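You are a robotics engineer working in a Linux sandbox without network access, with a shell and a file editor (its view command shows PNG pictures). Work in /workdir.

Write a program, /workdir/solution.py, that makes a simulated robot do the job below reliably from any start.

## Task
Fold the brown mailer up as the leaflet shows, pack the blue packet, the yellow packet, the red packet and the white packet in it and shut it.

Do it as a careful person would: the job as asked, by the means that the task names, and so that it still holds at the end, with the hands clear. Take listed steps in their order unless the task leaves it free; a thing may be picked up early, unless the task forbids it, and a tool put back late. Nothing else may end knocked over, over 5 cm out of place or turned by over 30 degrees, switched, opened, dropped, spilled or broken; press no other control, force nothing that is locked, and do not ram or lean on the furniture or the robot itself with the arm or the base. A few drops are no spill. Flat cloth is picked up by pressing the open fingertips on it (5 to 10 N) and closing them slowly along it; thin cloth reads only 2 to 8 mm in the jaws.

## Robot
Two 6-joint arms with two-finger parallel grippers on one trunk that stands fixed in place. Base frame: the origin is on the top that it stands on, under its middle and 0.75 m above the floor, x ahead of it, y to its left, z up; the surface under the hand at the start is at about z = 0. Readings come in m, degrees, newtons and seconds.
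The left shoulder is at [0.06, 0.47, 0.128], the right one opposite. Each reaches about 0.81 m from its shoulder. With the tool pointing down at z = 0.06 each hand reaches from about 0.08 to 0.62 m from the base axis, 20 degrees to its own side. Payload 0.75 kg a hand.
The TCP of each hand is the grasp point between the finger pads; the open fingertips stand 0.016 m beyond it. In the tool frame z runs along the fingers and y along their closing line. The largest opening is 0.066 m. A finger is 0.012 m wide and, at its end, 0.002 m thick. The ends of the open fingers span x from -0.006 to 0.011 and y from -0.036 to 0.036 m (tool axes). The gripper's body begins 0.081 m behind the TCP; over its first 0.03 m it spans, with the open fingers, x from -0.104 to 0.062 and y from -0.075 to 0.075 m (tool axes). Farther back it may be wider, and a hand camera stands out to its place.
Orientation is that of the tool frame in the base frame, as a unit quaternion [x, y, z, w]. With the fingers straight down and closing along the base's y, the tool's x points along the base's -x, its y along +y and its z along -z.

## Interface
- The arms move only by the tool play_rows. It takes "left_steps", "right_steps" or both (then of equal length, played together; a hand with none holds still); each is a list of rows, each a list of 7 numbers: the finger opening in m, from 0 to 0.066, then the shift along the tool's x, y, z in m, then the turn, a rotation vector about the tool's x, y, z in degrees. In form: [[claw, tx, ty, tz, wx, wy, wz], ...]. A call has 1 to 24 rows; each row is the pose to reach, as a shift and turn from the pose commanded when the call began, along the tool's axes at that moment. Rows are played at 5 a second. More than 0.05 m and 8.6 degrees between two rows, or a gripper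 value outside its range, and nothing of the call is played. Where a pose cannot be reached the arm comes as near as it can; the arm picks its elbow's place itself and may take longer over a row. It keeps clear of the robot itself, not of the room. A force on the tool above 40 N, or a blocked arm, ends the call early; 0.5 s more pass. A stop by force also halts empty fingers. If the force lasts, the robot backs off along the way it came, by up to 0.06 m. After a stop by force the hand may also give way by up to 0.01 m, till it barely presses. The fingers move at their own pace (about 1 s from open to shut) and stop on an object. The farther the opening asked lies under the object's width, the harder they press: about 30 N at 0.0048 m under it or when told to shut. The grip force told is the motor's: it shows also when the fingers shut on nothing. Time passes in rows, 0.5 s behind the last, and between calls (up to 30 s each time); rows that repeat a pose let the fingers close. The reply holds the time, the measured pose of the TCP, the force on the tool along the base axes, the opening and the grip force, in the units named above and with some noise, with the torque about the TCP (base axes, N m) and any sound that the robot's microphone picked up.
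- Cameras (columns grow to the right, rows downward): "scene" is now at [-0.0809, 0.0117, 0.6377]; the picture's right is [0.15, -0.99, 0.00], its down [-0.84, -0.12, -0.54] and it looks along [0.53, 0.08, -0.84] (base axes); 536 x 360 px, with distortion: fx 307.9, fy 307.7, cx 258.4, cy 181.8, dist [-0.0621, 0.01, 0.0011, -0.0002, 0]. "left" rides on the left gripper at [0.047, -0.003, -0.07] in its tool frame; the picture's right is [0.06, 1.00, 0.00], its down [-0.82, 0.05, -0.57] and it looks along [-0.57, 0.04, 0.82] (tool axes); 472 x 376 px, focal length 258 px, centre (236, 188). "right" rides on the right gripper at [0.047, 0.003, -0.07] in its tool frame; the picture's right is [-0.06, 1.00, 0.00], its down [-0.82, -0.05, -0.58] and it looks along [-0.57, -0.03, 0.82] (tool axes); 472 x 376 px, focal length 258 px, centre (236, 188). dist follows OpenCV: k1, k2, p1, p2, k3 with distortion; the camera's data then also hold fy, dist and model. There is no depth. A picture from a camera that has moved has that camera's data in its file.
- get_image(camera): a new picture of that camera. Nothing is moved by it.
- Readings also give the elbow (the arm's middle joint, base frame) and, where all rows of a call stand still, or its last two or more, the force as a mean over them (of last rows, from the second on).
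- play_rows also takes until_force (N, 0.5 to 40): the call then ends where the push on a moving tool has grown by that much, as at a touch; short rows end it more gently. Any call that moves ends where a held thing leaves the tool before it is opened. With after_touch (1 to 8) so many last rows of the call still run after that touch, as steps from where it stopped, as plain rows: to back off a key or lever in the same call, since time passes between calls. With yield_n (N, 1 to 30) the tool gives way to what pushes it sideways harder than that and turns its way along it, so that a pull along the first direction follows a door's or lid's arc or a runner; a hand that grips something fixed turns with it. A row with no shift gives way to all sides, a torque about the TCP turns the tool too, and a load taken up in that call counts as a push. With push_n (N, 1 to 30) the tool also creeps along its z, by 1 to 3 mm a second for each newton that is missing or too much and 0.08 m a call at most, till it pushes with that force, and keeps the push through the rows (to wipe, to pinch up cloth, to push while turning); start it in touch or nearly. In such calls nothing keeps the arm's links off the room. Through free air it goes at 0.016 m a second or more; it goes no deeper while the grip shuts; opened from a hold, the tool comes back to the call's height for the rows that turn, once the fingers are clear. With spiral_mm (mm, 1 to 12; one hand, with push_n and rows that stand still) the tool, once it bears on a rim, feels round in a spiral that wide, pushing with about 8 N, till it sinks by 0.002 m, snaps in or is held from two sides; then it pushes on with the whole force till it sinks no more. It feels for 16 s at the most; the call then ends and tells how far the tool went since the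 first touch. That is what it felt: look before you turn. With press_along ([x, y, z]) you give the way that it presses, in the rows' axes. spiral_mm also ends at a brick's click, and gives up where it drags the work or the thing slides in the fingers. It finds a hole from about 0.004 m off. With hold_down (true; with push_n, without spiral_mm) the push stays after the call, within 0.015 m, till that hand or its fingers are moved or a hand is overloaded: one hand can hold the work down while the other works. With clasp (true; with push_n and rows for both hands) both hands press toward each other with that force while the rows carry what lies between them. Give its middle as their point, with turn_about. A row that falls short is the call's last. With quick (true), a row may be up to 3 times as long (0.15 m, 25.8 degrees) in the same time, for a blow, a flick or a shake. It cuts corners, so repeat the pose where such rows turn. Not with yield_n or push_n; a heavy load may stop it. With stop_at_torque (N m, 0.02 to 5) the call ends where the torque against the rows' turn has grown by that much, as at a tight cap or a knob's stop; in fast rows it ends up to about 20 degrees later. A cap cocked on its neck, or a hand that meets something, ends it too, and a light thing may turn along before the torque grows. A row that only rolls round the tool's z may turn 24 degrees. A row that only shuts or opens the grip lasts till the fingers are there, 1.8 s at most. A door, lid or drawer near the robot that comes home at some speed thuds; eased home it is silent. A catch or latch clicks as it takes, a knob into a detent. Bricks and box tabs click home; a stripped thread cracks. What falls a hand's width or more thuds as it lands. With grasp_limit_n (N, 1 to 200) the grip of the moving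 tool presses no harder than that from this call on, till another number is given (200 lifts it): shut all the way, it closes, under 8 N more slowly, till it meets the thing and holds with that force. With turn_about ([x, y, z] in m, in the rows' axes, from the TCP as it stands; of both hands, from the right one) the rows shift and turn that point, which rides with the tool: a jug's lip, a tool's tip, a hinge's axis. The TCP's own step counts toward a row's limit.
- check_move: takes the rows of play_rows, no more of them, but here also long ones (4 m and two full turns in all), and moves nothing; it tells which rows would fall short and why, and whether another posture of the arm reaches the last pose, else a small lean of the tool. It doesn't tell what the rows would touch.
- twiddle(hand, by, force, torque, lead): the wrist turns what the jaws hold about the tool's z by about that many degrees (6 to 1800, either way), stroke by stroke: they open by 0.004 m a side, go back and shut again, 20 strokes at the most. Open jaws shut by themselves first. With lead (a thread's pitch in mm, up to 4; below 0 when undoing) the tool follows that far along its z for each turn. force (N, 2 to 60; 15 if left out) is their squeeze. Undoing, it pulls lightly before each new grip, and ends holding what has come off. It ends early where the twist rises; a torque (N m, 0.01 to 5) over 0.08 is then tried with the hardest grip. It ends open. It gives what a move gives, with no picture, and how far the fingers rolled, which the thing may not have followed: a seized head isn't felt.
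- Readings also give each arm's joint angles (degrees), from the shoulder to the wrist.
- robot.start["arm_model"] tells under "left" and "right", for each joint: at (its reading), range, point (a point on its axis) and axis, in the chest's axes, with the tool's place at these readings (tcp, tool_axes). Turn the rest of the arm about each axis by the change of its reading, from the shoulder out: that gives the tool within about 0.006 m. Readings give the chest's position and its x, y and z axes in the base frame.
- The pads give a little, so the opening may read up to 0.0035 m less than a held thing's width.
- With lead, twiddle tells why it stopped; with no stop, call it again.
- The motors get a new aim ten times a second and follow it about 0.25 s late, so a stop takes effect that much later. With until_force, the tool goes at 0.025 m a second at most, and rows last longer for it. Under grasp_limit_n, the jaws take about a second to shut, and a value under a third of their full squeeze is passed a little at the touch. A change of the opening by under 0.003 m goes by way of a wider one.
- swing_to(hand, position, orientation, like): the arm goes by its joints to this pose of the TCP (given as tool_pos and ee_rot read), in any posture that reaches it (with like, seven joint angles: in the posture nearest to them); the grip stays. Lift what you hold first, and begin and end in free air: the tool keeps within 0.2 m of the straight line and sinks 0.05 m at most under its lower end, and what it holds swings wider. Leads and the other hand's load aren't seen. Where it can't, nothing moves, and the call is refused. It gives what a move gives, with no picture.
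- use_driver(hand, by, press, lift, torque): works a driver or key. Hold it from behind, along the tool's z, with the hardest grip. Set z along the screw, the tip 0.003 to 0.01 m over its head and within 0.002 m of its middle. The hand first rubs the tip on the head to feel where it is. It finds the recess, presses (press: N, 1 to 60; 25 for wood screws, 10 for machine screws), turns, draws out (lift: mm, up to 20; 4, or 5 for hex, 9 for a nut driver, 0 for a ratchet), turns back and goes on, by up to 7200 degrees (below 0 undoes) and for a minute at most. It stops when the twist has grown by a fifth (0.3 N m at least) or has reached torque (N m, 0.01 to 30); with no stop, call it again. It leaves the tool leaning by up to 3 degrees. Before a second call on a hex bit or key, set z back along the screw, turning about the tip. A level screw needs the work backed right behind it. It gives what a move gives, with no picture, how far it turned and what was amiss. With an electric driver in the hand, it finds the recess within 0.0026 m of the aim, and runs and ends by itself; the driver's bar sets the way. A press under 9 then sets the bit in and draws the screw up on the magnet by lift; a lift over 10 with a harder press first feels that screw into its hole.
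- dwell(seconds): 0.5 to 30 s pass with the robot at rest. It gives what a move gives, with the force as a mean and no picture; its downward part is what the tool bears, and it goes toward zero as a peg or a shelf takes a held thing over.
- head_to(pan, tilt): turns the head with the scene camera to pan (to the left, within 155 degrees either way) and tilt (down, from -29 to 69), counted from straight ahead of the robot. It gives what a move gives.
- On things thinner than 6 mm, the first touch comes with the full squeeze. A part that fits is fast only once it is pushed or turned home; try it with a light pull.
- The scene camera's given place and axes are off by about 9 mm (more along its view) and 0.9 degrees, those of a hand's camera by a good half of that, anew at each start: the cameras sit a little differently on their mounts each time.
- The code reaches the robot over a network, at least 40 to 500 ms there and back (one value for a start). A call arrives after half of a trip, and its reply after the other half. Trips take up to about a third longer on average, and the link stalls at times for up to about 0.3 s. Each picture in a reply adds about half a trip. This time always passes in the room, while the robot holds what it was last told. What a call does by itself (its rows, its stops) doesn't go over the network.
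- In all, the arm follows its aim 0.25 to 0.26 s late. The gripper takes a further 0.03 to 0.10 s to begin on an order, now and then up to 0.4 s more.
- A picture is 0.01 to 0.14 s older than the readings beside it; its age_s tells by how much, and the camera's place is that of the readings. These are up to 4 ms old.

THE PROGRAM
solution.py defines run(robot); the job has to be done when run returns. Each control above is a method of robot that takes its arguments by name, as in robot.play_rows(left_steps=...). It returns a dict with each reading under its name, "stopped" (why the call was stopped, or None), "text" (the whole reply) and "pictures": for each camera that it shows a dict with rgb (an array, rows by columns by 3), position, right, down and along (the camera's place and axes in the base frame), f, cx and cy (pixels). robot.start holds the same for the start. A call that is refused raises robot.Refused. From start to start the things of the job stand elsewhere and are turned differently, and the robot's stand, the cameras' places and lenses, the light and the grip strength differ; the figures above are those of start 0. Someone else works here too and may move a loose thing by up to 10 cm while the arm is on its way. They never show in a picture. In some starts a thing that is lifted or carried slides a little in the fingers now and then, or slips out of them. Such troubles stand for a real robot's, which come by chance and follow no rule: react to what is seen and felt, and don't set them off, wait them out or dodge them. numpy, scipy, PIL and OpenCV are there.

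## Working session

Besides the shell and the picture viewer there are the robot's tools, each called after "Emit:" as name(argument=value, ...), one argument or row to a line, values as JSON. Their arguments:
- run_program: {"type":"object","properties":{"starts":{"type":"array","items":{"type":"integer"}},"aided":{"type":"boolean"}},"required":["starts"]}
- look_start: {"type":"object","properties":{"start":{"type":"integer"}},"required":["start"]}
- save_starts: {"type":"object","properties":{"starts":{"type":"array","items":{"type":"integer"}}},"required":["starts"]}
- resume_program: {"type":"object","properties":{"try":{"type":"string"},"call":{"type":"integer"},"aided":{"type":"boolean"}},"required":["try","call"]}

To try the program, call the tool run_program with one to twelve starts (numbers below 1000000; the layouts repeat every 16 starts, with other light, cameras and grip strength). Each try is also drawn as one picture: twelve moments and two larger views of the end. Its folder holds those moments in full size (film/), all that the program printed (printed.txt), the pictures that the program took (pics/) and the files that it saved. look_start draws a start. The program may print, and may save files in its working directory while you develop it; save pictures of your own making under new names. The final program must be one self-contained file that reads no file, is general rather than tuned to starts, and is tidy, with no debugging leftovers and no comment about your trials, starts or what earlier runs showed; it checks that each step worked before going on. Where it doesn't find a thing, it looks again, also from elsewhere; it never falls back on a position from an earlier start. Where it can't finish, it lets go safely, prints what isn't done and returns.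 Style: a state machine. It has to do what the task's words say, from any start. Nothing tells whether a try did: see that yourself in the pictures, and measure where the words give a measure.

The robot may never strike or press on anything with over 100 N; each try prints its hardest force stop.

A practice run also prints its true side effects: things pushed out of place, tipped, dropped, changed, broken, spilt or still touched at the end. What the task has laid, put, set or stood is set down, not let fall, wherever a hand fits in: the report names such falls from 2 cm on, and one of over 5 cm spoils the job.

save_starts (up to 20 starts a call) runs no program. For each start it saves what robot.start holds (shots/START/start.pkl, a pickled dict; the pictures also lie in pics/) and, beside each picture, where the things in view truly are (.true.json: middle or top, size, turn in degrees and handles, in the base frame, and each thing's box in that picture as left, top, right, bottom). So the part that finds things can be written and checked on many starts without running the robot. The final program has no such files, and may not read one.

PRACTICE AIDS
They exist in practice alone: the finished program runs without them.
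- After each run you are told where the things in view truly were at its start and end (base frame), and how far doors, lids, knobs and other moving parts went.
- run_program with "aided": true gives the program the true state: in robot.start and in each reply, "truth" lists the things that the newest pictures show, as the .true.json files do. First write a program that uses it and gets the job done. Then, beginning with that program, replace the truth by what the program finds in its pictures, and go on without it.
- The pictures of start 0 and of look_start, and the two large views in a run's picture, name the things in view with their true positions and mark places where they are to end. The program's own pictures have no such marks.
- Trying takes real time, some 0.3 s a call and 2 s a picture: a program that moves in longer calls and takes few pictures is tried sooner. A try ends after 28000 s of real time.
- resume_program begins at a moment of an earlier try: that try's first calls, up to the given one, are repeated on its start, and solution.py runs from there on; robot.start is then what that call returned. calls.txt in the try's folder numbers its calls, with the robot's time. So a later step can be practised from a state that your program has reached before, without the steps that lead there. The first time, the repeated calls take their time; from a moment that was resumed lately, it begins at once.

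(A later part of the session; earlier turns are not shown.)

```bash
cd /workdir; cat src/bc_track.py src/bd_table.py src/c_moves.py
```

```text
# ---------------------------------------------------------------- the mailer while it is folded

CREASES = list(PANELS)[1:]
CLOSED_EDGES = {'floor': (0, 1, 2, 3), 'back': (1, 3), 'lid': (0, 1, 2, 3), 'outer': (1, 3), 'top': (0, 1, 2, 3)}


def kind(name):
    return name if isinstance(name, str) else name[0]


def panel_edges():
    """Points round all panels: the panel's number, place, direction, outward normal, and whether the card is cut there."""
    rows = []
    for number, (name, panel) in enumerate(PANELS.items()):
        corners = np.array([(x, y, CARD / 2) for x, y in panel.outline])
        sense = np.sign(cv2.contourArea(np.float32(panel.outline), oriented=True))
        for k, ends in enumerate(zip(corners, np.roll(corners, -1, 0))):
            cut = k not in CLOSED_EDGES.get(kind(name), (4,) if name == 'front' else (len(corners) - 1,))
            rows += [(number, p, t, sense * np.cross(t, Z), cut and abs(p[0]) != 104) for p, t in zip(*along_edges(ends))]
    return [np.array(column) for column in zip(*rows)]


def panel_bounds():
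    """Each panel as the space between lines in 16 directions."""
    directions = np.array([(cos(a), sin(a)) for a in np.arange(0, 360, 22.5)])
    return directions, np.array([(panel.outline @ directions.T).max(0) for panel in PANELS.values()])


RIM_PANEL, RIM_POINTS, RIM_TANGENTS, RIM_OUTWARD, RIM_CUT = panel_edges()
BOUND_DIRECTIONS, BOUNDS = panel_bounds()


def state_frames(state):
    return np.array(list(panel_frames(flat(*state[:3]), dict(zip(CREASES, state[3:]))).values()))


def placed(frames, points):
    return np.einsum('nij,nj->ni', frames[:, :3, :3], points) + frames[:, :3, 3]


def crossings(frames, eye, points):
    """Where the sight lines to the points meet each panel: 1 is at the point, infinity nowhere."""
    back = inv(frames)
    start = (back[:, :3, :3] @ eye + back[:, :3, 3])[:, None]
    rays = (points - eye) @ back[:, :3, :3].transpose(0, 2, 1)
    t = (CARD / 2 - start[..., 2]) / (rays[..., 2] + 1e-9)
    hits = start[..., :2] + t[..., None] * rays[..., :2]
    return np.where(np.all(hits @ BOUND_DIRECTIONS.T <= BOUNDS[:, None], -1), t, np.inf)


class Sight:
    """Compares a scene picture with states of the mailer: x, y, yaw and the angles of its creases.

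    The evidence is its outline against the background and, where card lies before card, the flutes in cut edges."""

    def __init__(self, view, hidden):
        self.view = view
        self.shown = np.array([name not in hidden for name in PANELS])[RIM_PANEL]
        self.tone = cv2.GaussianBlur(view.card - np.maximum(view.mat, view.pale), (0, 0), 1)
        self.warmth = cv2.GaussianBlur(view.rgb[..., 0] - view.rgb[..., 2], (0, 0), 0.7)
        light = np.log(view.rgb[..., :2].sum(2) + 30)
        detail = np.abs(cv2.GaussianBlur(light, (0, 0), 0.6) - cv2.GaussianBlur(light, (0, 0), 1.4))
        within = cv2.erode(cv2.morphologyEx(view.card, cv2.MORPH_CLOSE, np.ones((5, 5))), np.ones((5, 5)))
        detail = cv2.GaussianBlur(detail, (0, 0), 1.0)
        self.detail = detail / np.median(detail[within > 0]) * within
        self.flutes = np.clip((self.detail - 4) / 3, -1, 1) * within

    def edges(self, state):
        """Model points, their pixels and normals, and which of them are outline and which inner cut edges."""
        view, frames = self.view, state_frames(state)
        own, eye = frames[RIM_PANEL], view.camera[:3, 3]
        points = placed(own, RIM_POINTS)
        aside = unit(np.cross(placed(own, RIM_POINTS + RIM_TANGENTS) - points, points - eye))
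        outward = placed(own, RIM_POINTS + RIM_OUTWARD) - points
        aside *= np.where(np.sum(aside * outward, 1) < 0, -1, 1)[:, None]
        local = RIM_POINTS + np.outer(np.sign(np.sum(aside * own[:, :3, 2], 1)), Z * CARD / 2)
        others = np.arange(len(frames))[:, None] != RIM_PANEL
        outline = self.shown.copy()
        for gap in (6, 3, 0.3):
            covered = np.isfinite(crossings(frames, eye, (placed(own, local) + gap * aside)[outline]))
            outline[outline] = ~(covered & others[:, outline]).any(0)
        inner = self.shown & RIM_CUT & ~outline & (np.sum(outward * unit(eye - points), 1) > 0.3)
        inner[inner] = (crossings(frames, eye, points[inner]) > 0.995).all(0)
        local[inner] = RIM_POINTS[inner]
        points = placed(own, local)
        pixels = view.project(points)
        return local, pixels, unit(view.project(points + aside) - pixels), outline, inner

    def score(self, state, shifts=np.zeros((1, 2))):
        _, pixels, normals, outline, inner = self.edges(state)
        within, without = (sample(self.tone, (pixels + side * 2.2 * normals)[outline] + shifts[:, None]) for side in (-1, 1))
        fits = np.maximum(within, 0) * np.maximum(-without, 0) + np.minimum(within, 0) - np.maximum(without, 0)
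        return fits.sum(1) + (sample(self.flutes, pixels + shifts[:, None]) * inner).sum(1)

    def search_place(self, state, reach, leans):
        """Tries other places and turns, each with the back wall leaning by so much more or less."""
        shifts = np.array(list(itertools.product(np.arange(-reach, reach + 1, 2.0 if reach < 20 else 3.0), repeat=2)))
        turned = [state + np.r_[0, 0, turn, [change * (name == 'back') for name in CREASES]]
                  for turn in np.arange(-reach, reach + 1, 4) / 2 for change in leans]
        scores = np.array([self.score(s, shifts) for s in turned])
        k, j = np.unravel_index(scores.argmax(), scores.shape)
        middle = np.r_[state[:2], 50]
        scale = self.view.project(middle + np.array([X, Y])) - self.view.project(middle)
        return np.r_[state[:2] + shifts[j] @ np.linalg.inv(scale), turned[k][2:]]

    def search_angle(self, state, name, angles):
        """Takes another angle for the crease only if that fits clearly better."""
        k = 3 + CREASES.index(name)
        tried = [np.r_[state[:k], a, state[k + 1:]] for a in np.r_[state[k], angles]]
        return max(tried, key=lambda s: self.score(s)[0] - min(abs(s[k] - state[k]) / 5, 4))

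    def refine(self, state, spread):
        prior = state
        for reach in (6, 3, 2):
            local, pixels, normals, outline, inner = self.edges(state)
            n = normals[:, None]
            line = pixels[:, None] + np.arange(-reach, reach + .1, .25)[:, None] * n
            drop = sample(self.warmth, line - n) - sample(self.warmth, line + n)
            drop *= (sample(self.tone, line - 2.5 * n) > .3) * (sample(self.tone, line + 3 * n) < -.5) * outline[:, None]
            detail = sample(self.detail, line)
            strength = drop / 3 + detail * (inner & (detail.min(1) > 0))[:, None]
            found = strength.max(1) > 4
            targets = line[np.arange(len(line)), strength.argmax(1)][found]
            weights = np.where(outline, 1, 0.4)[found]

            def errors(s):
                e = np.sum((self.view.project(placed(state_frames(s)[RIM_PANEL[found]], local[found])) - targets) * normals[found], 1)
                return np.r_[weights * e / np.sqrt(1 + (e / reach * 3) ** 2), (s - prior) / spread]

            state = least_squares(errors, state, method='lm', max_nfev=4 * len(state), ftol=1e-3).x
        return state


LOCKED = {'front ear': 89.6, 'back ear': 89.6, 'outer': 89.6, 'top': 85, 'inner': 95}
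LID_STATES = (90, 90), (80, 95), (70, 100), (62, 46), (54, 46), (44, 55), (32, 58), (20, 58), (8, 58)


class Mailer:
    """Where the mailer is and how far it is folded, kept up to date from scene pictures."""

    def __init__(self, rig, place):
        self.rig, self.box = rig, place
        self.angles, self.fixed = dict.fromkeys(CREASES, 0.0), set()

    @property
    def hinge(self):
        return lid_frame(self.angles['back'], self.angles['lid'])

    def lock(self, side):
        angles = {'front': 86, **{(part, side): angle for part, angle in LOCKED.items()}}
        self.angles.update(angles)
        self.fixed.update(angles)

    @property
    def state(self):
        return np.r_[self.box[:2, 3], heading(self.box[:3, 0]), list(self.angles.values())]

    def sight(self, view):
        return Sight(view, [name for name in self.fixed if kind(name) in ('front ear', 'back ear', 'inner')])

    def inspect(self, view, expected):
        """Measures some creases in a hand camera's picture, where the scene camera cannot tell them."""
        self.angles.update(expected)
        sight, state = self.sight(view), self.state
        for _ in range(2):
            state = sight.search_place(state, 8, (0,))
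            for name in expected:
                state = sight.search_angle(state, name, np.arange(-10, 112, 3))
        state = sight.refine(state, np.r_[3, 3, 1, [0.1 if name in self.fixed else 4 for name in CREASES]])
        self.angles.update({name: state[3 + CREASES.index(name)] for name in expected})

    def inspect_lid(self, view):
        """Tells from the outline in a picture from the side whether the lid is shut, ajar, or has sprung open."""
        def fit(angles):
            state = np.r_[self.state[:3], [angles.get(name, 90) for name in CREASES]]
            for reach in (16, 8):
                state = sight.search_place(state, reach, (0,))
            state = sight.refine(state, np.r_[10, 10, 4, [0.1] * len(CREASES)])
            return sight.score(state)[0] / sight.edges(state)[3].sum()

        sight = self.sight(view)
        self.angles.update(max((dict(lid=lid, flap=flap) for lid, flap in LID_STATES), key=fit))

    def look(self, expected=()):
        """Measures the mailer anew. Creases with an expected angle have been worked on and may be anywhere."""
        self.angles.update(expected)
        sight, before = self.sight(self.rig.look('scene')), self.state
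        leans = (0,) if self.fixed or self.angles['back'] < 8 else (-12, -8, -4, 0, 4, 8)
        found = []
        for state, handicap in ((before, 0), (sight.search_place(before, 60, (0,)), 12)):
            for _ in range(2):
                state = sight.search_place(state, 8, leans)
                for name in expected:
                    state = sight.search_angle(state, name, np.arange(-20, 112, 3 if name == 'back' else 6))
            spread = [0.1 if name in self.fixed else 4 if abs(a) > 8 or name in expected else 0.4 for name, a in zip(CREASES, state[3:])]
            state = sight.refine(state, np.r_[30, 30, 10, spread])
            found.append((sight.score(state)[0] - handicap, state))
        score, state = max(found, key=lambda entry: entry[0])
        if score < 70:
            raise Trouble('the mailer cannot be made out')
        self.box, self.angles = flat(*state[:3]), dict(zip(CREASES, state[3:]))
        return self.box

    def recheck(self, *names):
        return self.look({name: self.angles[name] for name in names})


# ---------------------------------------------------------------- the table

COLOURS = ('blue', 'yellow', 'red', 'white')
PACKET, LABEL = np.array([65, 42, 16.]), np.array([59, 36, 16.])
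CELL = 3.0
GROUND = np.stack(np.meshgrid(np.arange(-30, 720, CELL), np.arange(-390, 720, CELL), [0.], indexing='ij'), -1)[:, :, 0]


def plan_of(view, image, height=0):
    """The image as it would look from straight above if all in it lay at that height."""
    points = GROUND + Z * height
    ahead = unit(points - view.camera[:3, 3]) @ view.camera[:3, 2] > 0.6
    return sample(image, view.project(points)) * ahead


def cell_of(point):
    return tuple(np.clip(np.int32(np.round((point[:2] - GROUND[0, 0, :2]) / CELL)), 0, np.array(GROUND.shape[:2]) - 1))


def rectangle(size):
    return np.array([(1, -1, 2), (1, 1, 2), (-1, 1, 2), (-1, -1, 2), (1, -1, 2)]) * size / 2


def grown(mask, distance):
    return cv2.distanceTransform(np.uint8(~mask), cv2.DIST_L2, 5) * CELL <= distance


def bare_mat(view):
    """Where nothing lies on the mat, not even a thing of its own hue."""
    green = cv2.GaussianBlur(view.rgb[..., 1], (0, 0), 0.7)
    usual = cv2.GaussianBlur(green * view.mat, (0, 0), 20) / (cv2.GaussianBlur(view.mat, (0, 0), 20) + 1e-6)
    return plan_of(view, view.mat * (green < 1.35 * usual)) > 0.6


def packet_colour(view, place):
    """The colour of the rim and the sides, judged against the white of the label."""
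    def colours(*sizes):
        return sample(view.rgb, view.project(at(place, np.vstack([along_edges(rectangle(size), 2)[0] for size in sizes])))) + 8

    r, g, b = (colours(PACKET - (2, 2, 0), PACKET - (0, 0, 7)) / np.percentile(colours(LABEL - (14, 14, 0)), 75, axis=0)).T
    tints = {'blue': b - np.maximum(r, g), 'red': r - 1.2 * g, 'yellow': g - np.abs(r - g) - 1.1 * b}
    strengths = {'white': 0.05, **{colour: np.percentile(tint, 75) for colour, tint in tints.items()}}
    return max(strengths, key=strengths.get)


def fit_packet(view, place, colour, shade=0):
    """Fits the edges of the label, or of all of the white packet. Returns the place and how well it fits, up to 1."""
    points, tangents = along_edges(rectangle(PACKET if colour == 'white' else LABEL), 3, 4)
    outward = np.cross(tangents, Z)
    if colour == 'white':
        points[np.sum((at(inv(place), view.camera[:3, 3]) - points) * outward, 1) > 0, 2] = shade
    light = np.log(cv2.morphologyEx(cv2.GaussianBlur(view.rgb.min(2), (0, 0), 0.6), cv2.MORPH_CLOSE, np.ones((3, 3))) + 30)
    scale = view.picture['f'] / np.linalg.norm(view.camera[:3, 3] - place[:3, 3])
    for reach in np.array([8, 4, 3]) * scale + 1:
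        pixels, normals = view.normals(at(place, points), tangents @ place[:3, :3].T, outward @ place[:3, :3].T)
        n = normals[:, None]
        line = pixels[:, None] + np.linspace(-reach, reach, 41)[:, None] * n
        drop = sample(light, line - max(scale, .7) * n) - sample(light, line + max(scale, .7) * n)
        found = drop.max(1) > 0.13
        if found.mean() < 0.5:
            return place, 0
        match = Match(points[found], line[np.arange(len(line)), drop.argmax(1)][found], normals[found])
        fit = least_squares(lambda a: np.r_[misfit(view, match, inv(place @ flat(*a[:3])) @ view.camera) + a[3], a / (30, 30, 30, 2)],
                            np.zeros(4), loss='cauchy', f_scale=reach / 4)
        place = place @ flat(*fit.x[:3])
    oversize = max(abs(fit.x[3] - 0.5) - 0.6 - scale, 0) / scale
    return place, np.sum(np.abs(fit.fun[:-4]) < 1.2 * scale + .3) / len(points) - oversize / 5


def find_packets(view, guesses=(), shade=0):
    """The places of the packets in view, by colour. Guesses are further places to try; their sides are dark up to shade."""
    rgb = cv2.GaussianBlur(view.rgb, (0, 0), 0.7)
    white = np.float32((rgb.min(2) > 75) & (rgb.min(2) > 0.66 * rgb.max(2)))
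    plan = cv2.morphologyEx(plan_of(view, white, PACKET[2]), cv2.MORPH_CLOSE, np.ones((5, 5)))
    around, yaws, scores = GROUND[:41, :41] - GROUND[20, 20], np.arange(0, 180, 10), []
    for yaw in yaws:
        beyond = (np.abs(at(rot(Z, -yaw), around)) - LABEL / 2)[..., :2].max(2)
        label, ring = beyond < -1, (beyond > 4) & (beyond < 16)
        scores.append(cv2.filter2D(plan, -1, np.float32(label / label.sum() - ring / ring.sum())))
    scores, candidates, found = np.array(scores), list(guesses), []
    while scores.max() > 0.4 and len(candidates) < 18:
        k, i, j = np.unravel_index(scores.argmax(), scores.shape)
        candidates.append(flat(*GROUND[i, j, :2], yaws[k]))
        scores[:, np.linalg.norm(GROUND - GROUND[i, j], axis=2) < 38] = 0
    for place in candidates:
        colour = packet_colour(view, fit_packet(view, place, None)[0])
        starts = (0, 0, 0), (0, 0, -20), (0, 0, 20), (0, 0, 90), (-11, 0, 0), (11, 0, 0), (0, -9, 0), (0, 9, 0)
        place, share = max((fit_packet(view, place @ flat(*start), colour, shade) for start in starts), key=lambda fit: fit[1])
        found.append((share, colour, place))
    return {colour: place for share, colour, place in sorted(found, key=lambda entry: entry[0]) if share > (0.77 if colour == 'white' else 0.7)}


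LEAFLET = np.array([420, 193, 265.])


class Room:
    """What the hands must keep off: the wall behind the table, the leaflet's stand and the robot's own pole."""

    def __init__(self, view):
        mat = plan_of(view, view.mat)
        self.wall = np.percentile(np.max(GROUND[..., 0] * (mat > .5), 0), 85) + 8
        tone = cv2.GaussianBlur(np.where(view.mat, -1, view.pale), (0, 0), 1.5)
        points, tangents = along_edges(np.array([(-.5, -.25, .5), (-.5, -.5, 0), (.2, -.5, 0)]) * LEAFLET, 12)
        outward = np.cross(tangents, unit(np.array([0, -LEAFLET[2], LEAFLET[1] / 2])))
        spots, best = np.array(list(itertools.product(range(400, 650, 5), range(-250, 100, 5), [0])))[:, None], -np.inf
        for yaw in range(-110, -69, 2):
            within, without = (sample(tone, view.project(at(rot(Z, yaw), points + band * outward) + spots)) for band in (-7, 7))
            scores = np.minimum(within, -without).mean(1)
            if scores.max() > best:
                best, self.leaflet = scores.max(), frame(spots[scores.argmax(), 0], Z * yaw)

    def clearance(self, points):
        u, v, z = np.abs(at(inv(self.leaflet), points)).T
        leaflet = np.maximum(u - LEAFLET[0] / 2, v - LEAFLET[1] / 2 * (1 - z / LEAFLET[2]))
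        return min(leaflet.min(), self.wall - points[:, 0].max(), np.hypot(*points[:, :2].T).min() - 42)


# ---------------------------------------------------------------- plain moves

WAIT = Step(None)
REST = {'left': grip((290, 430, 200), lean(-20, 0)), 'right': grip((260, -250, 200), lean(45, 0))}
SURVEY_POSES = {
    'left': [((240, 330, 170), -60, 0, 0), ((290, 280, 130), -130, 14, -30), ((330, 230, 150), 180, 12, -25),
             ((250, 150, 110), -60, 22, -45), ((230, 230, 140), 40, 14, 0), ((200, 300, 100), -10, 18, 0)],
    'right': [((230, -20, 170), 75, 22, 0), ((260, 50, 120), 105, 20, -35), ((190, 20, 90), 70, 5, -35),
              ((250, -10, 110), 45, 18, 45), ((220, 110, 110), 75, 35, 15), ((220, -150, 130), 95, 12, 0)]}


def require(condition, complaint):
    if not condition:
        raise Trouble(complaint)


def raised(pose, height):
    return frame(Z * height) @ pose


def above(pose, level):
    return raised(pose, max(level - pose[2, 3], 0))


def backed(pose, distance):
    return pose @ frame(-Z * distance)


def hand_at(rig, side):
    return rig.right if side > 0 else rig.left


def tool(side, point, azimuth, tilt, housing, across=0):
    """A pose at the mailer's right side or its mirror image: the fingers lean to the azimuth, and the gripper's
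    large housing stands out toward the heading given for it."""
    mirror = 0 if side > 0 else 180
    return grip(np.multiply(point, (side, 1, 1)), lean(mirror + side * azimuth, tilt, side * (azimuth - housing)), side * across)


def travel(rig, arm, pose, gap=None, level=0):
    """Goes up to the level and then straight to the pose."""
    if arm.goal[2, 3] < level - 1:
        rig.move(arm, above(arm.goal, level), speed=200)
    rig.move(arm, *[Step(p, gap) for p in arm.way_to(pose)], speed=220, twist=8)


def hover(rig, arm, pose, gap, level):
    """Goes up to the level, across, and down to just above the pose."""
    travel(rig, arm, above(pose, level), gap, level)
    rig.move(arm, raised(pose, 10), speed=200)


def trim(rig, arm):
    """Makes up for what the arm has come to rest off its goal."""
    goal = arm.goal[:3, 3]
    for _ in range(2):
        if np.linalg.norm(goal - arm.tip) > 3:
            rig.move(arm, frame(np.clip(0.6 * (goal - arm.tip), -4, 4)) @ arm.goal)


def feel_down(rig, arm, pose):
    """Lowers the fingertips until they bear on something; returns how far above the pose that is."""
    rig.move(arm, raised(pose, 1), speed=40)
    for depth in range(1, 13, 2):
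        before = arm.tip[2]
        if arm.force[2] < 14:
            rig.move(arm, raised(pose, -depth))
        if before - arm.tip[2] < 1:
            return arm.tip[2] - pose[2, 3]
    raise Trouble('the fingertips found nothing to bear on')


def press(rig, arm, pose, level=60, force=24):
    """Sets the shut fingertips down at the pose and leaves them pressing there."""
    hover(rig, arm, pose, SHUT, level)
    feel_down(rig, arm, pose)
    for _ in range(5):
        if arm.force[2] > force - 3:
            return
        rig.move(arm, Step(None, None, arm.push - Z * min(force - arm.force[2], 12) * 0.8))


def withdraw(rig, arm, distance, gap=None):
    """Backs out along the fingers."""
    rig.move(arm, Step(None, gap), WAIT, backed(arm.goal, distance))


def retire(rig, box, side):
    """Takes a hand that is free of the mailer to its place of rest: round the lid, or over it where that is tight."""
    arm = hand_at(rig, side)
    short = 190 - side * at(inv(box), arm.tip)[0]
    if short > 0 and side < 0 and box[1, 3] > 160:
        travel(rig, arm, above(REST[arm.hand], 280), level=280)
    elif short > 0:
        rig.move(arm, frame(side * short * box[:3, 0]) @ arm.goal, speed=200)
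    travel(rig, arm, REST[arm.hand], level=90)


def survey_arms(rig, survey):
    """Calibrates the arms by pictures of the flat blank from several sides."""
    for hand, arm in rig.arms.items():
        views = []
        for point, *turn in SURVEY_POSES[hand]:
            travel(rig, arm, grip(point, lean(*turn)), OPEN)
            views.append(rig.look(hand))
            if survey.add(views[-1], 60 if survey.count(arm) < 2 else 0) and survey.count(arm) < 4:
                survey.solve()
        survey.fingers[hand] = views[0], match_fingers(views, arm.mount, arm.width)
        travel(rig, arm, REST[hand])
        require(survey.count(arm) >= 3, f'the {hand} hand did not see enough of the blank')
    require(survey.solve() < 1, 'the pictures of the blank do not agree')
```

```bash
cd /workdir; cat src/d_fold.py src/e_pack.py src/f_lid.py
```

```text
# ---------------------------------------------------------------- holding the mailer

SLOT, WALL_CREASE, EAR_CREASE, SIDE_CREASE, EAR = 101.8, 66.5, 104.7, 108.0, 62.8


class Grip:
    """A hand that holds the mailer; hold is its pose in the mailer's frame."""

    def __init__(self, rig, side, box, hold):
        self.rig, self.arm, self.side, self.box, self.hold = rig, hand_at(rig, side), side, box, hold

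    def settle(self, box):
        """Notes where the mailer has come to lie in the hand."""
        self.hold, self.box = inv(box) @ self.box @ self.hold, box

    def bear(self, force):
        self.rig.move(self.arm, *map(self.lift, (7, 4, 2, 1)), Step(self.lift(0), None, -Z * force), speed=40)


class SlotGrip(Grip):
    """The left hand pinches the flat floor between two of its slots, which the fingertips' corners sink into."""

    def __init__(self, rig, box, side):
        arm, hold = rig.left, rot(Z, 90 - 90 * side) @ frame((SLOT, 0, CARD)) @ lean(0, 30) @ frame(-X * 8.4)
        hover(rig, arm, box @ hold, 62, 70)
        height = feel_down(rig, arm, box @ hold)
        aim = frame((arm.goal[:3, 3] - arm.tip) * (1, 1, 0) + Z * height) @ box
        vigour = np.interp(arm.q[4], (10, 25), (0.5, 1))  # a straight wrist makes the force read high
        for u in (0, -2, 2, -4, 4, -6, 6):
            def fingers(shift, gap, z=0):
                return Step(aim @ frame((u + shift * vigour, 0, z)) @ hold, gap, (z == 0) * -7 * vigour * Z)

            rig.move(arm, raised(arm.goal, 4), fingers(0, 62, 5), WAIT, WAIT, fingers(0, 62, 1), fingers(0, 62),
                     fingers(2.5, 55), fingers(-2.5, 48), *[fingers(0, 38)] * 3, speed=30)
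            if 40 < arm.width < 47:
                super().__init__(rig, -1, box, frame((u, 0, height)) @ hold)
                return
        raise Trouble('the fingertips missed the slots')

    def slide(self, goal):
        self.rig.move(self.arm, *[raised(blend(self.box, goal, t) @ self.hold, 2) for t in np.linspace(0, 1, 9)], speed=80, twist=3)
        self.box = goal

    def lift(self, height):
        return raised(self.box @ self.hold, height)

    def release(self):
        self.rig.move(self.arm, self.lift(0), Step(None, 54), WAIT, WAIT, self.lift(40))


class PanelGrip(Grip):
    """A hand grips a standing panel; edge is how far the card reaches out on that hand's side."""

    def __init__(self, rig, side, box, hold, edge, gap, level, thickness):
        super().__init__(rig, side, box, hold)
        self.edge = side * edge * X
        travel(rig, self.arm, backed(box @ hold, 70), gap, level)
        rig.move(self.arm, box @ hold, Step(None, 0), WAIT, WAIT)
        require(0.3 * thickness < self.arm.width < thickness + 4, f'the {self.arm.hand} hand missed the card')

    def lift(self, height):
        """Tips the mailer over the edge on this hand's side, so that the other side rises."""
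        return self.box @ frame(self.edge, Y * self.side * height / 6) @ frame(-self.edge) @ self.hold

    def carry(self, goal):
        self.rig.move(self.arm, raised(self.box @ self.hold, 12), raised(goal @ self.hold, 12), goal @ self.hold, speed=90, twist=3)
        self.box = goal

    def release(self):
        withdraw(self.rig, self.arm, 65, 40)
        retire(self.rig, self.box, self.side)


def hold_flap(rig, box, hinge):
    return PanelGrip(rig, -1, box, hinge @ rot(X, -90) @ tool(-1, (35, 0, 163), 180, 35, 180), 240, OPEN, 280, CARD)


def hold_side(rig, box, side):
    return PanelGrip(rig, side, box, tool(side, (EAR_CREASE, -18 + 10 * side, 34), 90, 15, -90), 110, 36, 110, 3 * CARD)


def hold_floor(rig, box, side, u=55, v=-6):
    press(rig, hand_at(rig, side), box @ tool(side, (u, v, CARD), 180, 25, -90), 110)


def leave_floor(rig, box, side):
    withdraw(rig, hand_at(rig, side), 130)
    retire(rig, box, side)


# ---------------------------------------------------------------- the front and back walls

def crease_moment(angle, length):
    """N mm that a fresh crease puts up against being folded that far."""
    return 0.0167 * length * (min(angle, 15.5 + 0.447 * angle) + 9.7)


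def wall_frame(end, angle):
    return frame((0, end * WALL_CREASE, CARD / 2), Z * (90 - 90 * end)) @ rot(X, angle)


def ear_grip(box, end, angle, reach=12, load=1.0, down=0):
    """Holding the right ear of a wall that stands at the angle, from the right and above."""
    skew = np.interp(angle, (0, 45, 90, 145), (0, 27, 33 - 5 * end, 25))
    bend = np.interp(angle, (0, 45, 90, 145), (55 - 5 * end, 38 - 7 * end, 0, -37))
    back, lever = np.array([end * cos(bend) * cos(skew), sin(skew), sin(bend) * cos(skew)]), 38
    across = unit(np.cross(back, Y))
    turn = np.eye(4)
    turn[:3, :3] = np.column_stack([np.cross(back, across), across, -back])
    wall = box @ wall_frame(end, angle)
    return Step(wall @ grip((end * EAR_CREASE, lever, 0) + reach * unit(back * (1, 0, 1)), turn), None,
                wall[:3, 2] * load * crease_moment(angle, 208) / lever - down * (wall[:3, 1] if angle > 90 else Z))


def get_under_ear(rig, lifter, end, height):
    """Slips one right finger under a wall's right ear while the other hand lifts the blank a little."""
    def scoop(reach):
        return lifter.box @ grip((EAR_CREASE + reach, end * (WALL_CREASE + 34), 4 + height / 8),
                                 lean(180, 35 + 5 * end, 90 * end), -end * OPEN / 2)

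    hover(rig, rig.right, scoop(EAR + 10), OPEN, 60)
    rig.play({lifter.arm: [lifter.lift(height)], rig.right: [scoop(EAR + 10)]}, speed=30)
    rig.move(rig.right, scoop(EAR - 14))


def reach_ear(rig, box, end, angle):
    """Comes up to the right ear of a wall that stands off the table already."""
    travel(rig, rig.right, ear_grip(box, end, angle, 100).pose, 26, 100)


def grasp_ear(rig, box, end, angle=0, reach=40):
    rig.move(rig.right, ear_grip(box, end, angle, reach).pose, Step(None, 14), ear_grip(box, end, angle).pose,
             Step(None, 0), WAIT, WAIT, speed=60)
    require(0.8 < rig.right.width < 6, 'the right hand missed the ear')


def roll_wall(rig, box, end, start, stop, **effort):
    angles = np.linspace(start, stop, int(abs(stop - start) / 12) + 2)
    rig.move(rig.right, *[ear_grip(box, end, a, **effort) for a in angles], twist=5)


def let_ear_go(rig, box, end):
    roll_wall(rig, box, end, 140, 76, load=0)
    withdraw(rig, rig.right, 75, 24)
    retire(rig, box, 1)


# ---------------------------------------------------------------- the ears and side walls

# Ear angle; the fingertips' distance from the ear's crease and from the floor; azimuth, tilt and housing.
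EAR_SWEEP = {1: np.array([(-34, 48, 26, 186, 56, 204), (10, 48, 16, 186, 56, 198), (60, 45, 16, 183, 54, 200),
                          (100, 43, 19, 160, 24, 239), (170, 43, 18, 102, 23, 241)]),
             -1: np.array([(-38, 48, 28, 182, 47, 180), (10, 48, 17, 194, 47, 180), (60, 45, 17, 196, 47, 180),
                           (100, 44, 18, 199, 33, 180), (170, 44, 16, 200, 26, 180)])}


def fold_ear(rig, box, side, end, wall):
    """Sweeps the ear almost flat against its wall with the shut fingers; it springs back to square."""
    def stylus(angle):
        radius, height, *turn = (np.interp(angle, EAR_SWEEP[end][:, 0], values) for values in EAR_SWEEP[end].T[1:])
        reach = (EAR_CREASE, height, 0) + at(rot(Y, -angle), (radius, 0, -6))
        return box @ tool(side, at(wall_frame(1, wall), reach) * (1, end, 1), *turn)

    arm = hand_at(rig, side)
    start = stylus(EAR_SWEEP[end][0, 0])
    travel(rig, arm, backed(start, 90) if end > 0 else raised(start, 75), SHUT, 100)
    rig.move(arm, start, *[stylus(a) for a in np.linspace(0, 174, 12)])
    rig.move(arm, *[stylus(a) for a in (150, 125, 100, 85)], raised(stylus(80), 80))


def view_side(rig, box, side, height):
    """A picture of one side of the mailer from close by."""
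    arm = hand_at(rig, side)
    travel(rig, arm, box @ tool(side, (160 + height / 3, 10, height), 195, 15, 195), OPEN, 100)
    return rig.look(arm.hand)


def side_scoop(box, side, u, z, tilt):
    return box @ tool(side, (u, -4, z), 180, tilt, 90, -OPEN / 2)


def get_under_side(rig, lifter, side):
    arm = hand_at(rig, side)
    outside, under = (side_scoop(lifter.box, side, u, 8, 38) for u in (252, 222))
    hover(rig, arm, outside, OPEN, 110)
    rig.play({lifter.arm: [lifter.lift(27)], arm: [outside]}, speed=30)
    rig.move(arm, under)


def raise_side(rig, box, side):
    """Lifts the whole side past upright with the finger that is under it; it sinks back half way."""
    def stylus(angle):
        u, _, z = at(frame((SIDE_CREASE, 0, CARD / 2), -Y * angle), (114, 0, -8))
        return side_scoop(box, side, u, z, 38 - angle / 11)

    arm = hand_at(rig, side)
    rig.move(arm, *[stylus(a) for a in np.linspace(12, 98, 8)])
    rig.move(arm, *[stylus(a) for a in (80, 60, 38)], side_scoop(box, side, 225, 100, 25))
    travel(rig, arm, REST[arm.hand])


def ear_rods(box, end, wall, height=0, force=0, roll=0):
    """The left fingers laid across the top of one left ear, or of both (end 0), while the walls stand at that angle.
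    A roll brings more of the force onto the back ear."""
    _, v, z = at(wall_frame(1, wall), (0, 53, 50))
    middle = 2 + (end * v if end else np.interp(wall, (72, 86), (2, 0)))
    pose = box @ tool(-1, (EAR_CREASE + 2, middle, z + height), 180, 62, 180) @ frame((-11, 0, 16), -Z * roll)
    return Step(pose, SHUT if end else min(2 * v - 6, OPEN), -Z * force)


def press_ears(rig, box):
    """Pushes the left ears down, which draws the front and back walls upright, and keeps them so."""
    hover(rig, rig.left, ear_rods(box, -1, 65, 5).pose, SHUT, 100)
    for end in (-1, 1):
        rig.move(rig.left, *[ear_rods(box, end, *p) for p in ((65, 10), (65, 0), (75, 0), (85, 0), (78, 15))], speed=70)
    rig.move(rig.left, ear_rods(box, 0, 72, 12), WAIT, WAIT, *[ear_rods(box, 0, a, 0, 9) for a in (72, 72, 72, 76, 80, 84)], speed=40)


def ease_front_ear(rig, box, wall, roll):
    """Lets the front wall sink back a little, out of the inner wall's way, while the back wall stays upright."""
    rig.move(rig.left, *[ear_rods(box @ frame(-2 * Y), 0, wall - 2.5, roll / 3, 7, roll + 5)] * 2, speed=30)


def square_ears(rig, box):
    """Nudges the left ears back in, so that they do not stand over the outer wall."""
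    outside, inside = (box @ tool(-1, (u, 0, 28), 180, 30, 180) for u in (150, 97))
    hover(rig, rig.left, outside, 40, 110)
    rig.move(rig.left, outside, inside, WAIT, outside)


# The tip of the inner finger, the hand's tilt and its opening. The pinch rises to lift the tabs over the floor.
HOOK = [(215, 65, 22, SHUT), (200, 65, 22, SHUT), (165, 97, 22, 20), (115, 105, 22, 40), (90, 86, 25, 40), (85, 71, 25, 35)]
CUP = [(150, 85, 25, OPEN), (110, 78, 25, OPEN), (90, 76, 25, 48), (85, 71, 25, 35)]  # for a side that is partly rolled already
CURL = [(85, 60, 20, 35), (87, 50, 10, 31), (86, 38, 0, 31), (84, 12, 0, 31)]
PINCH = [(94, 9, 0, 21), (100, 11, 0, 9), (103, 15, 0, 3), (103, 19, 0, 3)]


def astride_side(box, side, u, z, tilt, gap, force=0):
    return Step(box @ tool(side, (u, -4, z), 180, tilt, -90, -gap / 2), gap, -Z * force)


def curl_side(rig, box, side, curled):
    """Stands the outer wall up and rolls the inner one over the ears."""
    arm = hand_at(rig, side)
    path = [astride_side(box, side, *p) for p in (CUP if curled else HOOK)]
    travel(rig, arm, backed(path[0].pose, 50), path[0].gap, 110)
    rig.move(arm, *path, speed=80, twist=4)


def pinch_side(rig, box, side):
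    """Pinches the inner wall against the outer one, then strokes it down with a light grip, so that its tabs go into the slots."""
    def fingers(z, gap, force=0):
        return astride_side(box, side, EAR_CREASE - gap / 2, z, 0, gap, force)

    arm = hand_at(rig, side)
    rig.move(arm, *[astride_side(box, side, *p) for p in CURL], speed=40, twist=4)
    for _ in range(5):
        if arm.width > 10:
            rig.move(arm, *[astride_side(box, side, *p) for p in PINCH], WAIT, speed=25, twist=4)
    require(arm.width <= 10, 'the inner wall does not close')
    rig.move(arm, fingers(15, 3), *[fingers(15, 3, 18)] * 2, speed=25)
    rig.move(arm, *[fingers(15, 3, 18)] * 4, *[fingers(13, 3, 18)] * 4, speed=5, squeeze=12)
    rig.move(arm, fingers(12, 3), fingers(12, 9), fingers(12, 15), fingers(14, 26), fingers(90, 36), squeeze=12)


def seat_side(rig, box, side):
    """Presses the inner edge of the rolled wall's top, so that its tabs sink fully into the floor."""
    arm = hand_at(rig, side)
    for u in (102, 99):
        pose = box @ tool(side, (u, -24, 66), 180, 0, 180)
        hover(rig, arm, pose, 24, 80)
        rig.move(arm, pose, *[Step(pose, None, -20 * Z)] * 3, raised(pose, 20), speed=40)


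# ---------------------------------------------------------------- the packets

CARRY = 38
GRIPPER_PARTS = (((-22, 25), (-75, -38, 38, 75), (-97, -112)), ((-104, -60), (-22, 22), (-100, -145)), ((62,), (-10, 10), (-78, -100)),
                 ((-18, 24), (-58, 58), (-70,)), ((-2, 8), (-35, 35), (0,)))
GRIPPER = np.array([point for part in GRIPPER_PARTS for point in itertools.product(*part)])


# How the hand stands over a packet: turned askew, tilted along it, rolled across it, and which way round.
Hold = namedtuple('Hold', 'skew tilt roll turn')
ALL_HOLDS = [Hold(*way) for way in itertools.product(range(-33, 34, 11), (-28, -14, 0, 14, 28, 41), (-10, 0, 10), (0, 180))]
LEVEL_HOLDS = [Hold(0, 0, 0, 0), Hold(0, 0, 0, 180)]


def astride(place, hold):
    height = 6 + hold.tilt / 25 + abs(hold.roll) / 8
    return place @ frame(Z * height, Z * (hold.turn + hold.skew)) @ rot(X, hold.roll) @ grip((0, 0, 0), lean(0, hold.tilt))


def lookout(arm, place):
    """The pose from which the hand's camera sees a packet between the fingers."""
    outward = (place[:3, 3] - SHOULDER[arm.hand]) * (1, 1, 0)
    return grip(place[:3, 3] + 90 * Z - max(130, np.linalg.norm(outward) - 460) * unit(outward), lean(heading(outward), 0))


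def approach(arm, place, hold):
    """The poses on the way from the lookout to a packet, and those on the way back with it."""
    pose, look = astride(place, hold), lookout(arm, place)
    inward, lifted = frame((look - place)[:3, 3] * (.6, .6, 0)), raised(pose, CARRY)
    upright = raised(look, lifted[2, 3] - look[2, 3])
    return ([inward @ above(backed(pose, 45), 60), backed(pose, 45), pose],
            [lifted] + [blend(inward @ lifted, upright, t) for t in (0, .5, 1)])


def effort(arm, room, place, hold):
    """How awkward a hold is; infinite where the arm is stretched out, twisted far or too near to the room."""
    way_in, way_out = approach(arm, place, hold)
    if not all(arm.reaches(pose) and room.clearance(at(pose, GRIPPER)) > 12 for pose in way_out + way_in):
        return np.inf
    q = arm.joints_for(way_in[-1])
    return np.abs(hold[:3]) @ (2, 1, 5) + 6 * max(86 - q[2], 0) if q[2] > 66 and abs(q[3] + q[5]) < 125 else np.inf


def easiest(arm, room, place, holds):
    return min((effort(arm, room, place, hold), hold) for hold in holds)


def pick(rig, arm, room, colour, place, holds):
    """Looks at the packet from close by, grips it and lifts it toward the arm."""
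    travel(rig, arm, lookout(arm, place), OPEN, 90)
    place = find_packets(rig.look(arm.hand), [place]).get(colour)
    require(place is not None, f'the {colour} packet is no longer where it was seen')
    cost, hold = easiest(arm, room, place, holds)
    require(cost < np.inf, f'there is no room to grip the {colour} packet')
    way_in, way_out = approach(arm, place, hold)
    travel(rig, arm, way_in[0])
    rig.move(arm, *way_in[1:], speed=100)
    trim(rig, arm)
    rig.move(arm, Step(None, 30), WAIT, WAIT)
    require(36 < arm.width < 56, f'the {colour} packet was not gripped')
    arm.load = place @ rot(Z, hold.skew), hold._replace(skew=0)
    carry(rig, arm, *way_out)


def carry(rig, arm, *poses, speed=150):
    rig.move(arm, *poses, speed=speed, twist=8, carrying=True)
    require(arm.width > 34, 'a packet slipped out of the fingers')


def put(rig, arm, place):
    (_, off, pose), way_out = approach(arm, place, arm.load[1])
    travel(rig, arm, way_out[-1])
    carry(rig, arm, *way_out[::-1], raised(pose, 8))
    rig.move(arm, pose, WAIT, Step(None, 60), WAIT, WAIT, speed=40)
    arm.load = None
    rig.move(arm, off, above(off, 60), lookout(arm, place), speed=200, twist=8)
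    travel(rig, arm, REST[arm.hand])


def seat_pose(box, u, v, height=0, roll=0):
    """The left hand with a packet in the mailer; roll leans it away from the lid about the front fingertip."""
    half = PACKET[1] / 2
    return box @ frame((u, v - half, CARD + 6 + height), X * roll) @ tool(-1, (0, half, 0), 180, 0, 180)


def free_seat(places):
    """For packets at these places in the mailer: the next one's column, whether it goes to the back, and its height."""
    def room(u):
        corners = [at(place, rectangle(PACKET)) for place in places]
        return min([c[:, 1].min() for c in corners if c[:, 0].min() < u + 35 and c[:, 0].max() > u - 35], default=WALL_CREASE)

    u = max((39, -39, 48, -48), key=room)
    if room(u) > 7:
        return u, room(u) == WALL_CREASE, 0
    return np.clip(min(places, key=lambda place: abs(place[1, 3] + 18))[0, 3], -48, 48), False, PACKET[2]


def stow(rig, box, u, back, height):
    """Sets the held packet down in the front half, where the hand clears the lid, and may push it on to the back."""
    arm = rig.left
    way = [(-320, 100, CARRY), (-290, -35, CARRY), (-190, -35, CARRY), (-160, -35, 76), (u, -35, 76), (u, -22, 45)]
    travel(rig, arm, seat_pose(box, *way[0]))
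    carry(rig, arm, *[seat_pose(box, *p) for p in way[1:3]])
    carry(rig, arm, *[seat_pose(box, *p) for p in way[3:]], seat_pose(box, u, -18, height + 8))
    rig.move(arm, seat_pose(box, u, -18, height), WAIT, Step(None, 48), WAIT, WAIT, speed=40)
    arm.load = None
    if back:
        rig.move(arm, *[seat_pose(box, u, v, 1, roll) for v, roll in ((-16, 0), (8, 14), (37, 27))], speed=60)
        rig.move(arm, seat_pose(box, u, 30, 20, 27))
    rig.move(arm, seat_pose(box, u, -18, height + 25), *[seat_pose(box, *p) for p in way[:2:-1]], speed=170)
    retire(rig, box, -1)


# ---------------------------------------------------------------- the lid

WALL, LID, WING_CREASE = 62.9, 129.6, 96.8


def lid_frame(wall, lid):
    """At the lid's hinge: y runs along the lid and z out of its inner face."""
    return wall_frame(1, wall) @ frame(Y * WALL, X * lid)


def fold_wing(rig, box, side, hinge):
    """Sweeps the wing round with one finger and pinches it against the lid, so that it stays square."""
    def fingers(u, ahead, gap, push=0 * Z):
        lid = box @ hinge
        return Step(lid @ rot(X, -90) @ tool(side, (u, gap / 2 - ahead, 64), 180, 70, 180), gap, lid[:3, :3] @ (push * (side, 1, 1)))

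    def sweep(angle, load=1):
        u, _, ahead = at(rot(Y, -angle), (np.interp(angle, (50, 140), (47, 40)), 0, -3))
        ahead += load * np.interp(angle, (0, 15, 70, 120), (8, 15, 12, 2))
        push = load * np.interp(angle, (60, 120, 160), (2.2, 3, 0)) * rot(Y, -angle)[:3, 2]
        return fingers(WING_CREASE + u, ahead, ahead + np.interp(angle, (60, 110, 180), (9, 3, -1)), push)

    arm = hand_at(rig, side)
    travel(rig, arm, fingers(185, -18, 14).pose, 14, 120)
    rig.move(arm, fingers(143, -18, 14), *[sweep(a) for a in np.linspace(0, 45, 4)], speed=80)
    rig.move(arm, *[sweep(a) for a in np.linspace(60, 120, 5)], speed=80)
    rig.move(arm, *[sweep(a) for a in np.linspace(130, 180, 6)], WAIT, speed=60)
    rig.move(arm, *[sweep(a, 0) for a in np.linspace(165, 85, 6)], fingers(165, 40, 48))


def crease_flap(rig, box, hinge, start):
    """Takes the tuck flap in the left hand and bends it forward."""
    def hold(angle):
        return box @ hinge @ rot(X, -angle / 30) @ frame(Y * LID, X * (angle - 90)) @ tool(-1, (30, 0, 14), 180, 35, 180)

    arm = rig.left
    travel(rig, arm, backed(hold(start), 85), 50, 280)
    rig.move(arm, hold(start), Step(None, 0), WAIT, WAIT)
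    require(0.8 < arm.width < 6, 'the left hand missed the tuck flap')
    rig.move(arm, *[hold(a) for a in np.linspace(start + 10, 120, 12)], twist=5)
    rig.move(arm, *[hold(a) for a in (100, 80, 60)])
    withdraw(rig, arm, 80, 30)


def back_stop(box, wall, off=0, force=0):
    """The right fingertips behind the back wall, so that the mailer cannot slide away."""
    return Step(box @ tool(1, at(wall_frame(1, wall), (52, 42, -4 - off)), 212, 54, 184), SHUT, -force * box[:3, 1])


def back_up(rig, box, wall):
    away = back_stop(box, wall, 7).pose
    travel(rig, rig.right, frame(100 * box[:3, 0] + 50 * Z) @ away, SHUT, 100)
    rig.move(rig.right, away)
    rig.move(rig.right, back_stop(box, wall), speed=40)


# The lid's and the flap's angle, and how far the hand that leads them leans forward.
TUCK = np.array([(2, 80, 16), (14, 90, 22), (26, 96, 27), (38, 102, 30), (50, 107, 34), (60, 109, 40), (72, 106, 48)])


def tuck_flap(rig, box, wall, lid, flap):
    """One finger bends the flap and leads it into the box; the other keeps the lid from staying behind."""
    def upright(lid):
        return np.interp(lid, (2, 26), (wall, 90))

    def fingers(lid, flap, tilt, off=0, force=3):
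        F = lid_frame(upright(lid), lid) @ frame(Y * LID, X * flap)
        pose = frame(at(F, (0, 35 + lid / 18, -2.5 - off)), X * tilt) @ tool(-1, (0, 22, 0), 180, 20, 180)
        return Step(box @ pose, 44, force * (box @ F)[:3, 2])

    arm = rig.left
    first = [np.interp(lid, TUCK[:, 0], column) for column in TUCK.T]
    travel(rig, arm, fingers(lid, flap, first[2] - 6, 45).pose, 44, 260)
    rig.move(arm, fingers(lid, flap, first[2] - 6, 0, 0))
    for stage in [first, *TUCK[TUCK[:, 0] > first[0]]]:
        stop = back_stop(box, upright(stage[0]), force=np.interp(stage[0], (26, 50), (0, 1.5)))
        rig.play({arm: [fingers(*stage)], rig.right: [stop]}, speed=60)


def press_lid(rig, box):
    """Takes the leading finger off the flap and pushes the lid home with the one that lies on it."""
    def finger(lid, tilt, gap, force=2):
        pose = frame(at(lid_frame(90, lid), (0, 104, -2)), X * tilt) @ tool(-1, (0, -gap / 2, 0), 180, 20, 180)
        return Step(box @ pose, gap, -Z * force)

    rig.move(rig.left, finger(74, 34, 44), finger(76, 20, 44), finger(79, 15, OPEN), speed=50, twist=4)
    rig.move(rig.left, finger(84, 15, OPEN), finger(90, 15, OPEN), finger(91, 15, OPEN, 6), WAIT, speed=25)
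    rig.move(rig.left, raised(rig.left.goal, 70))
```

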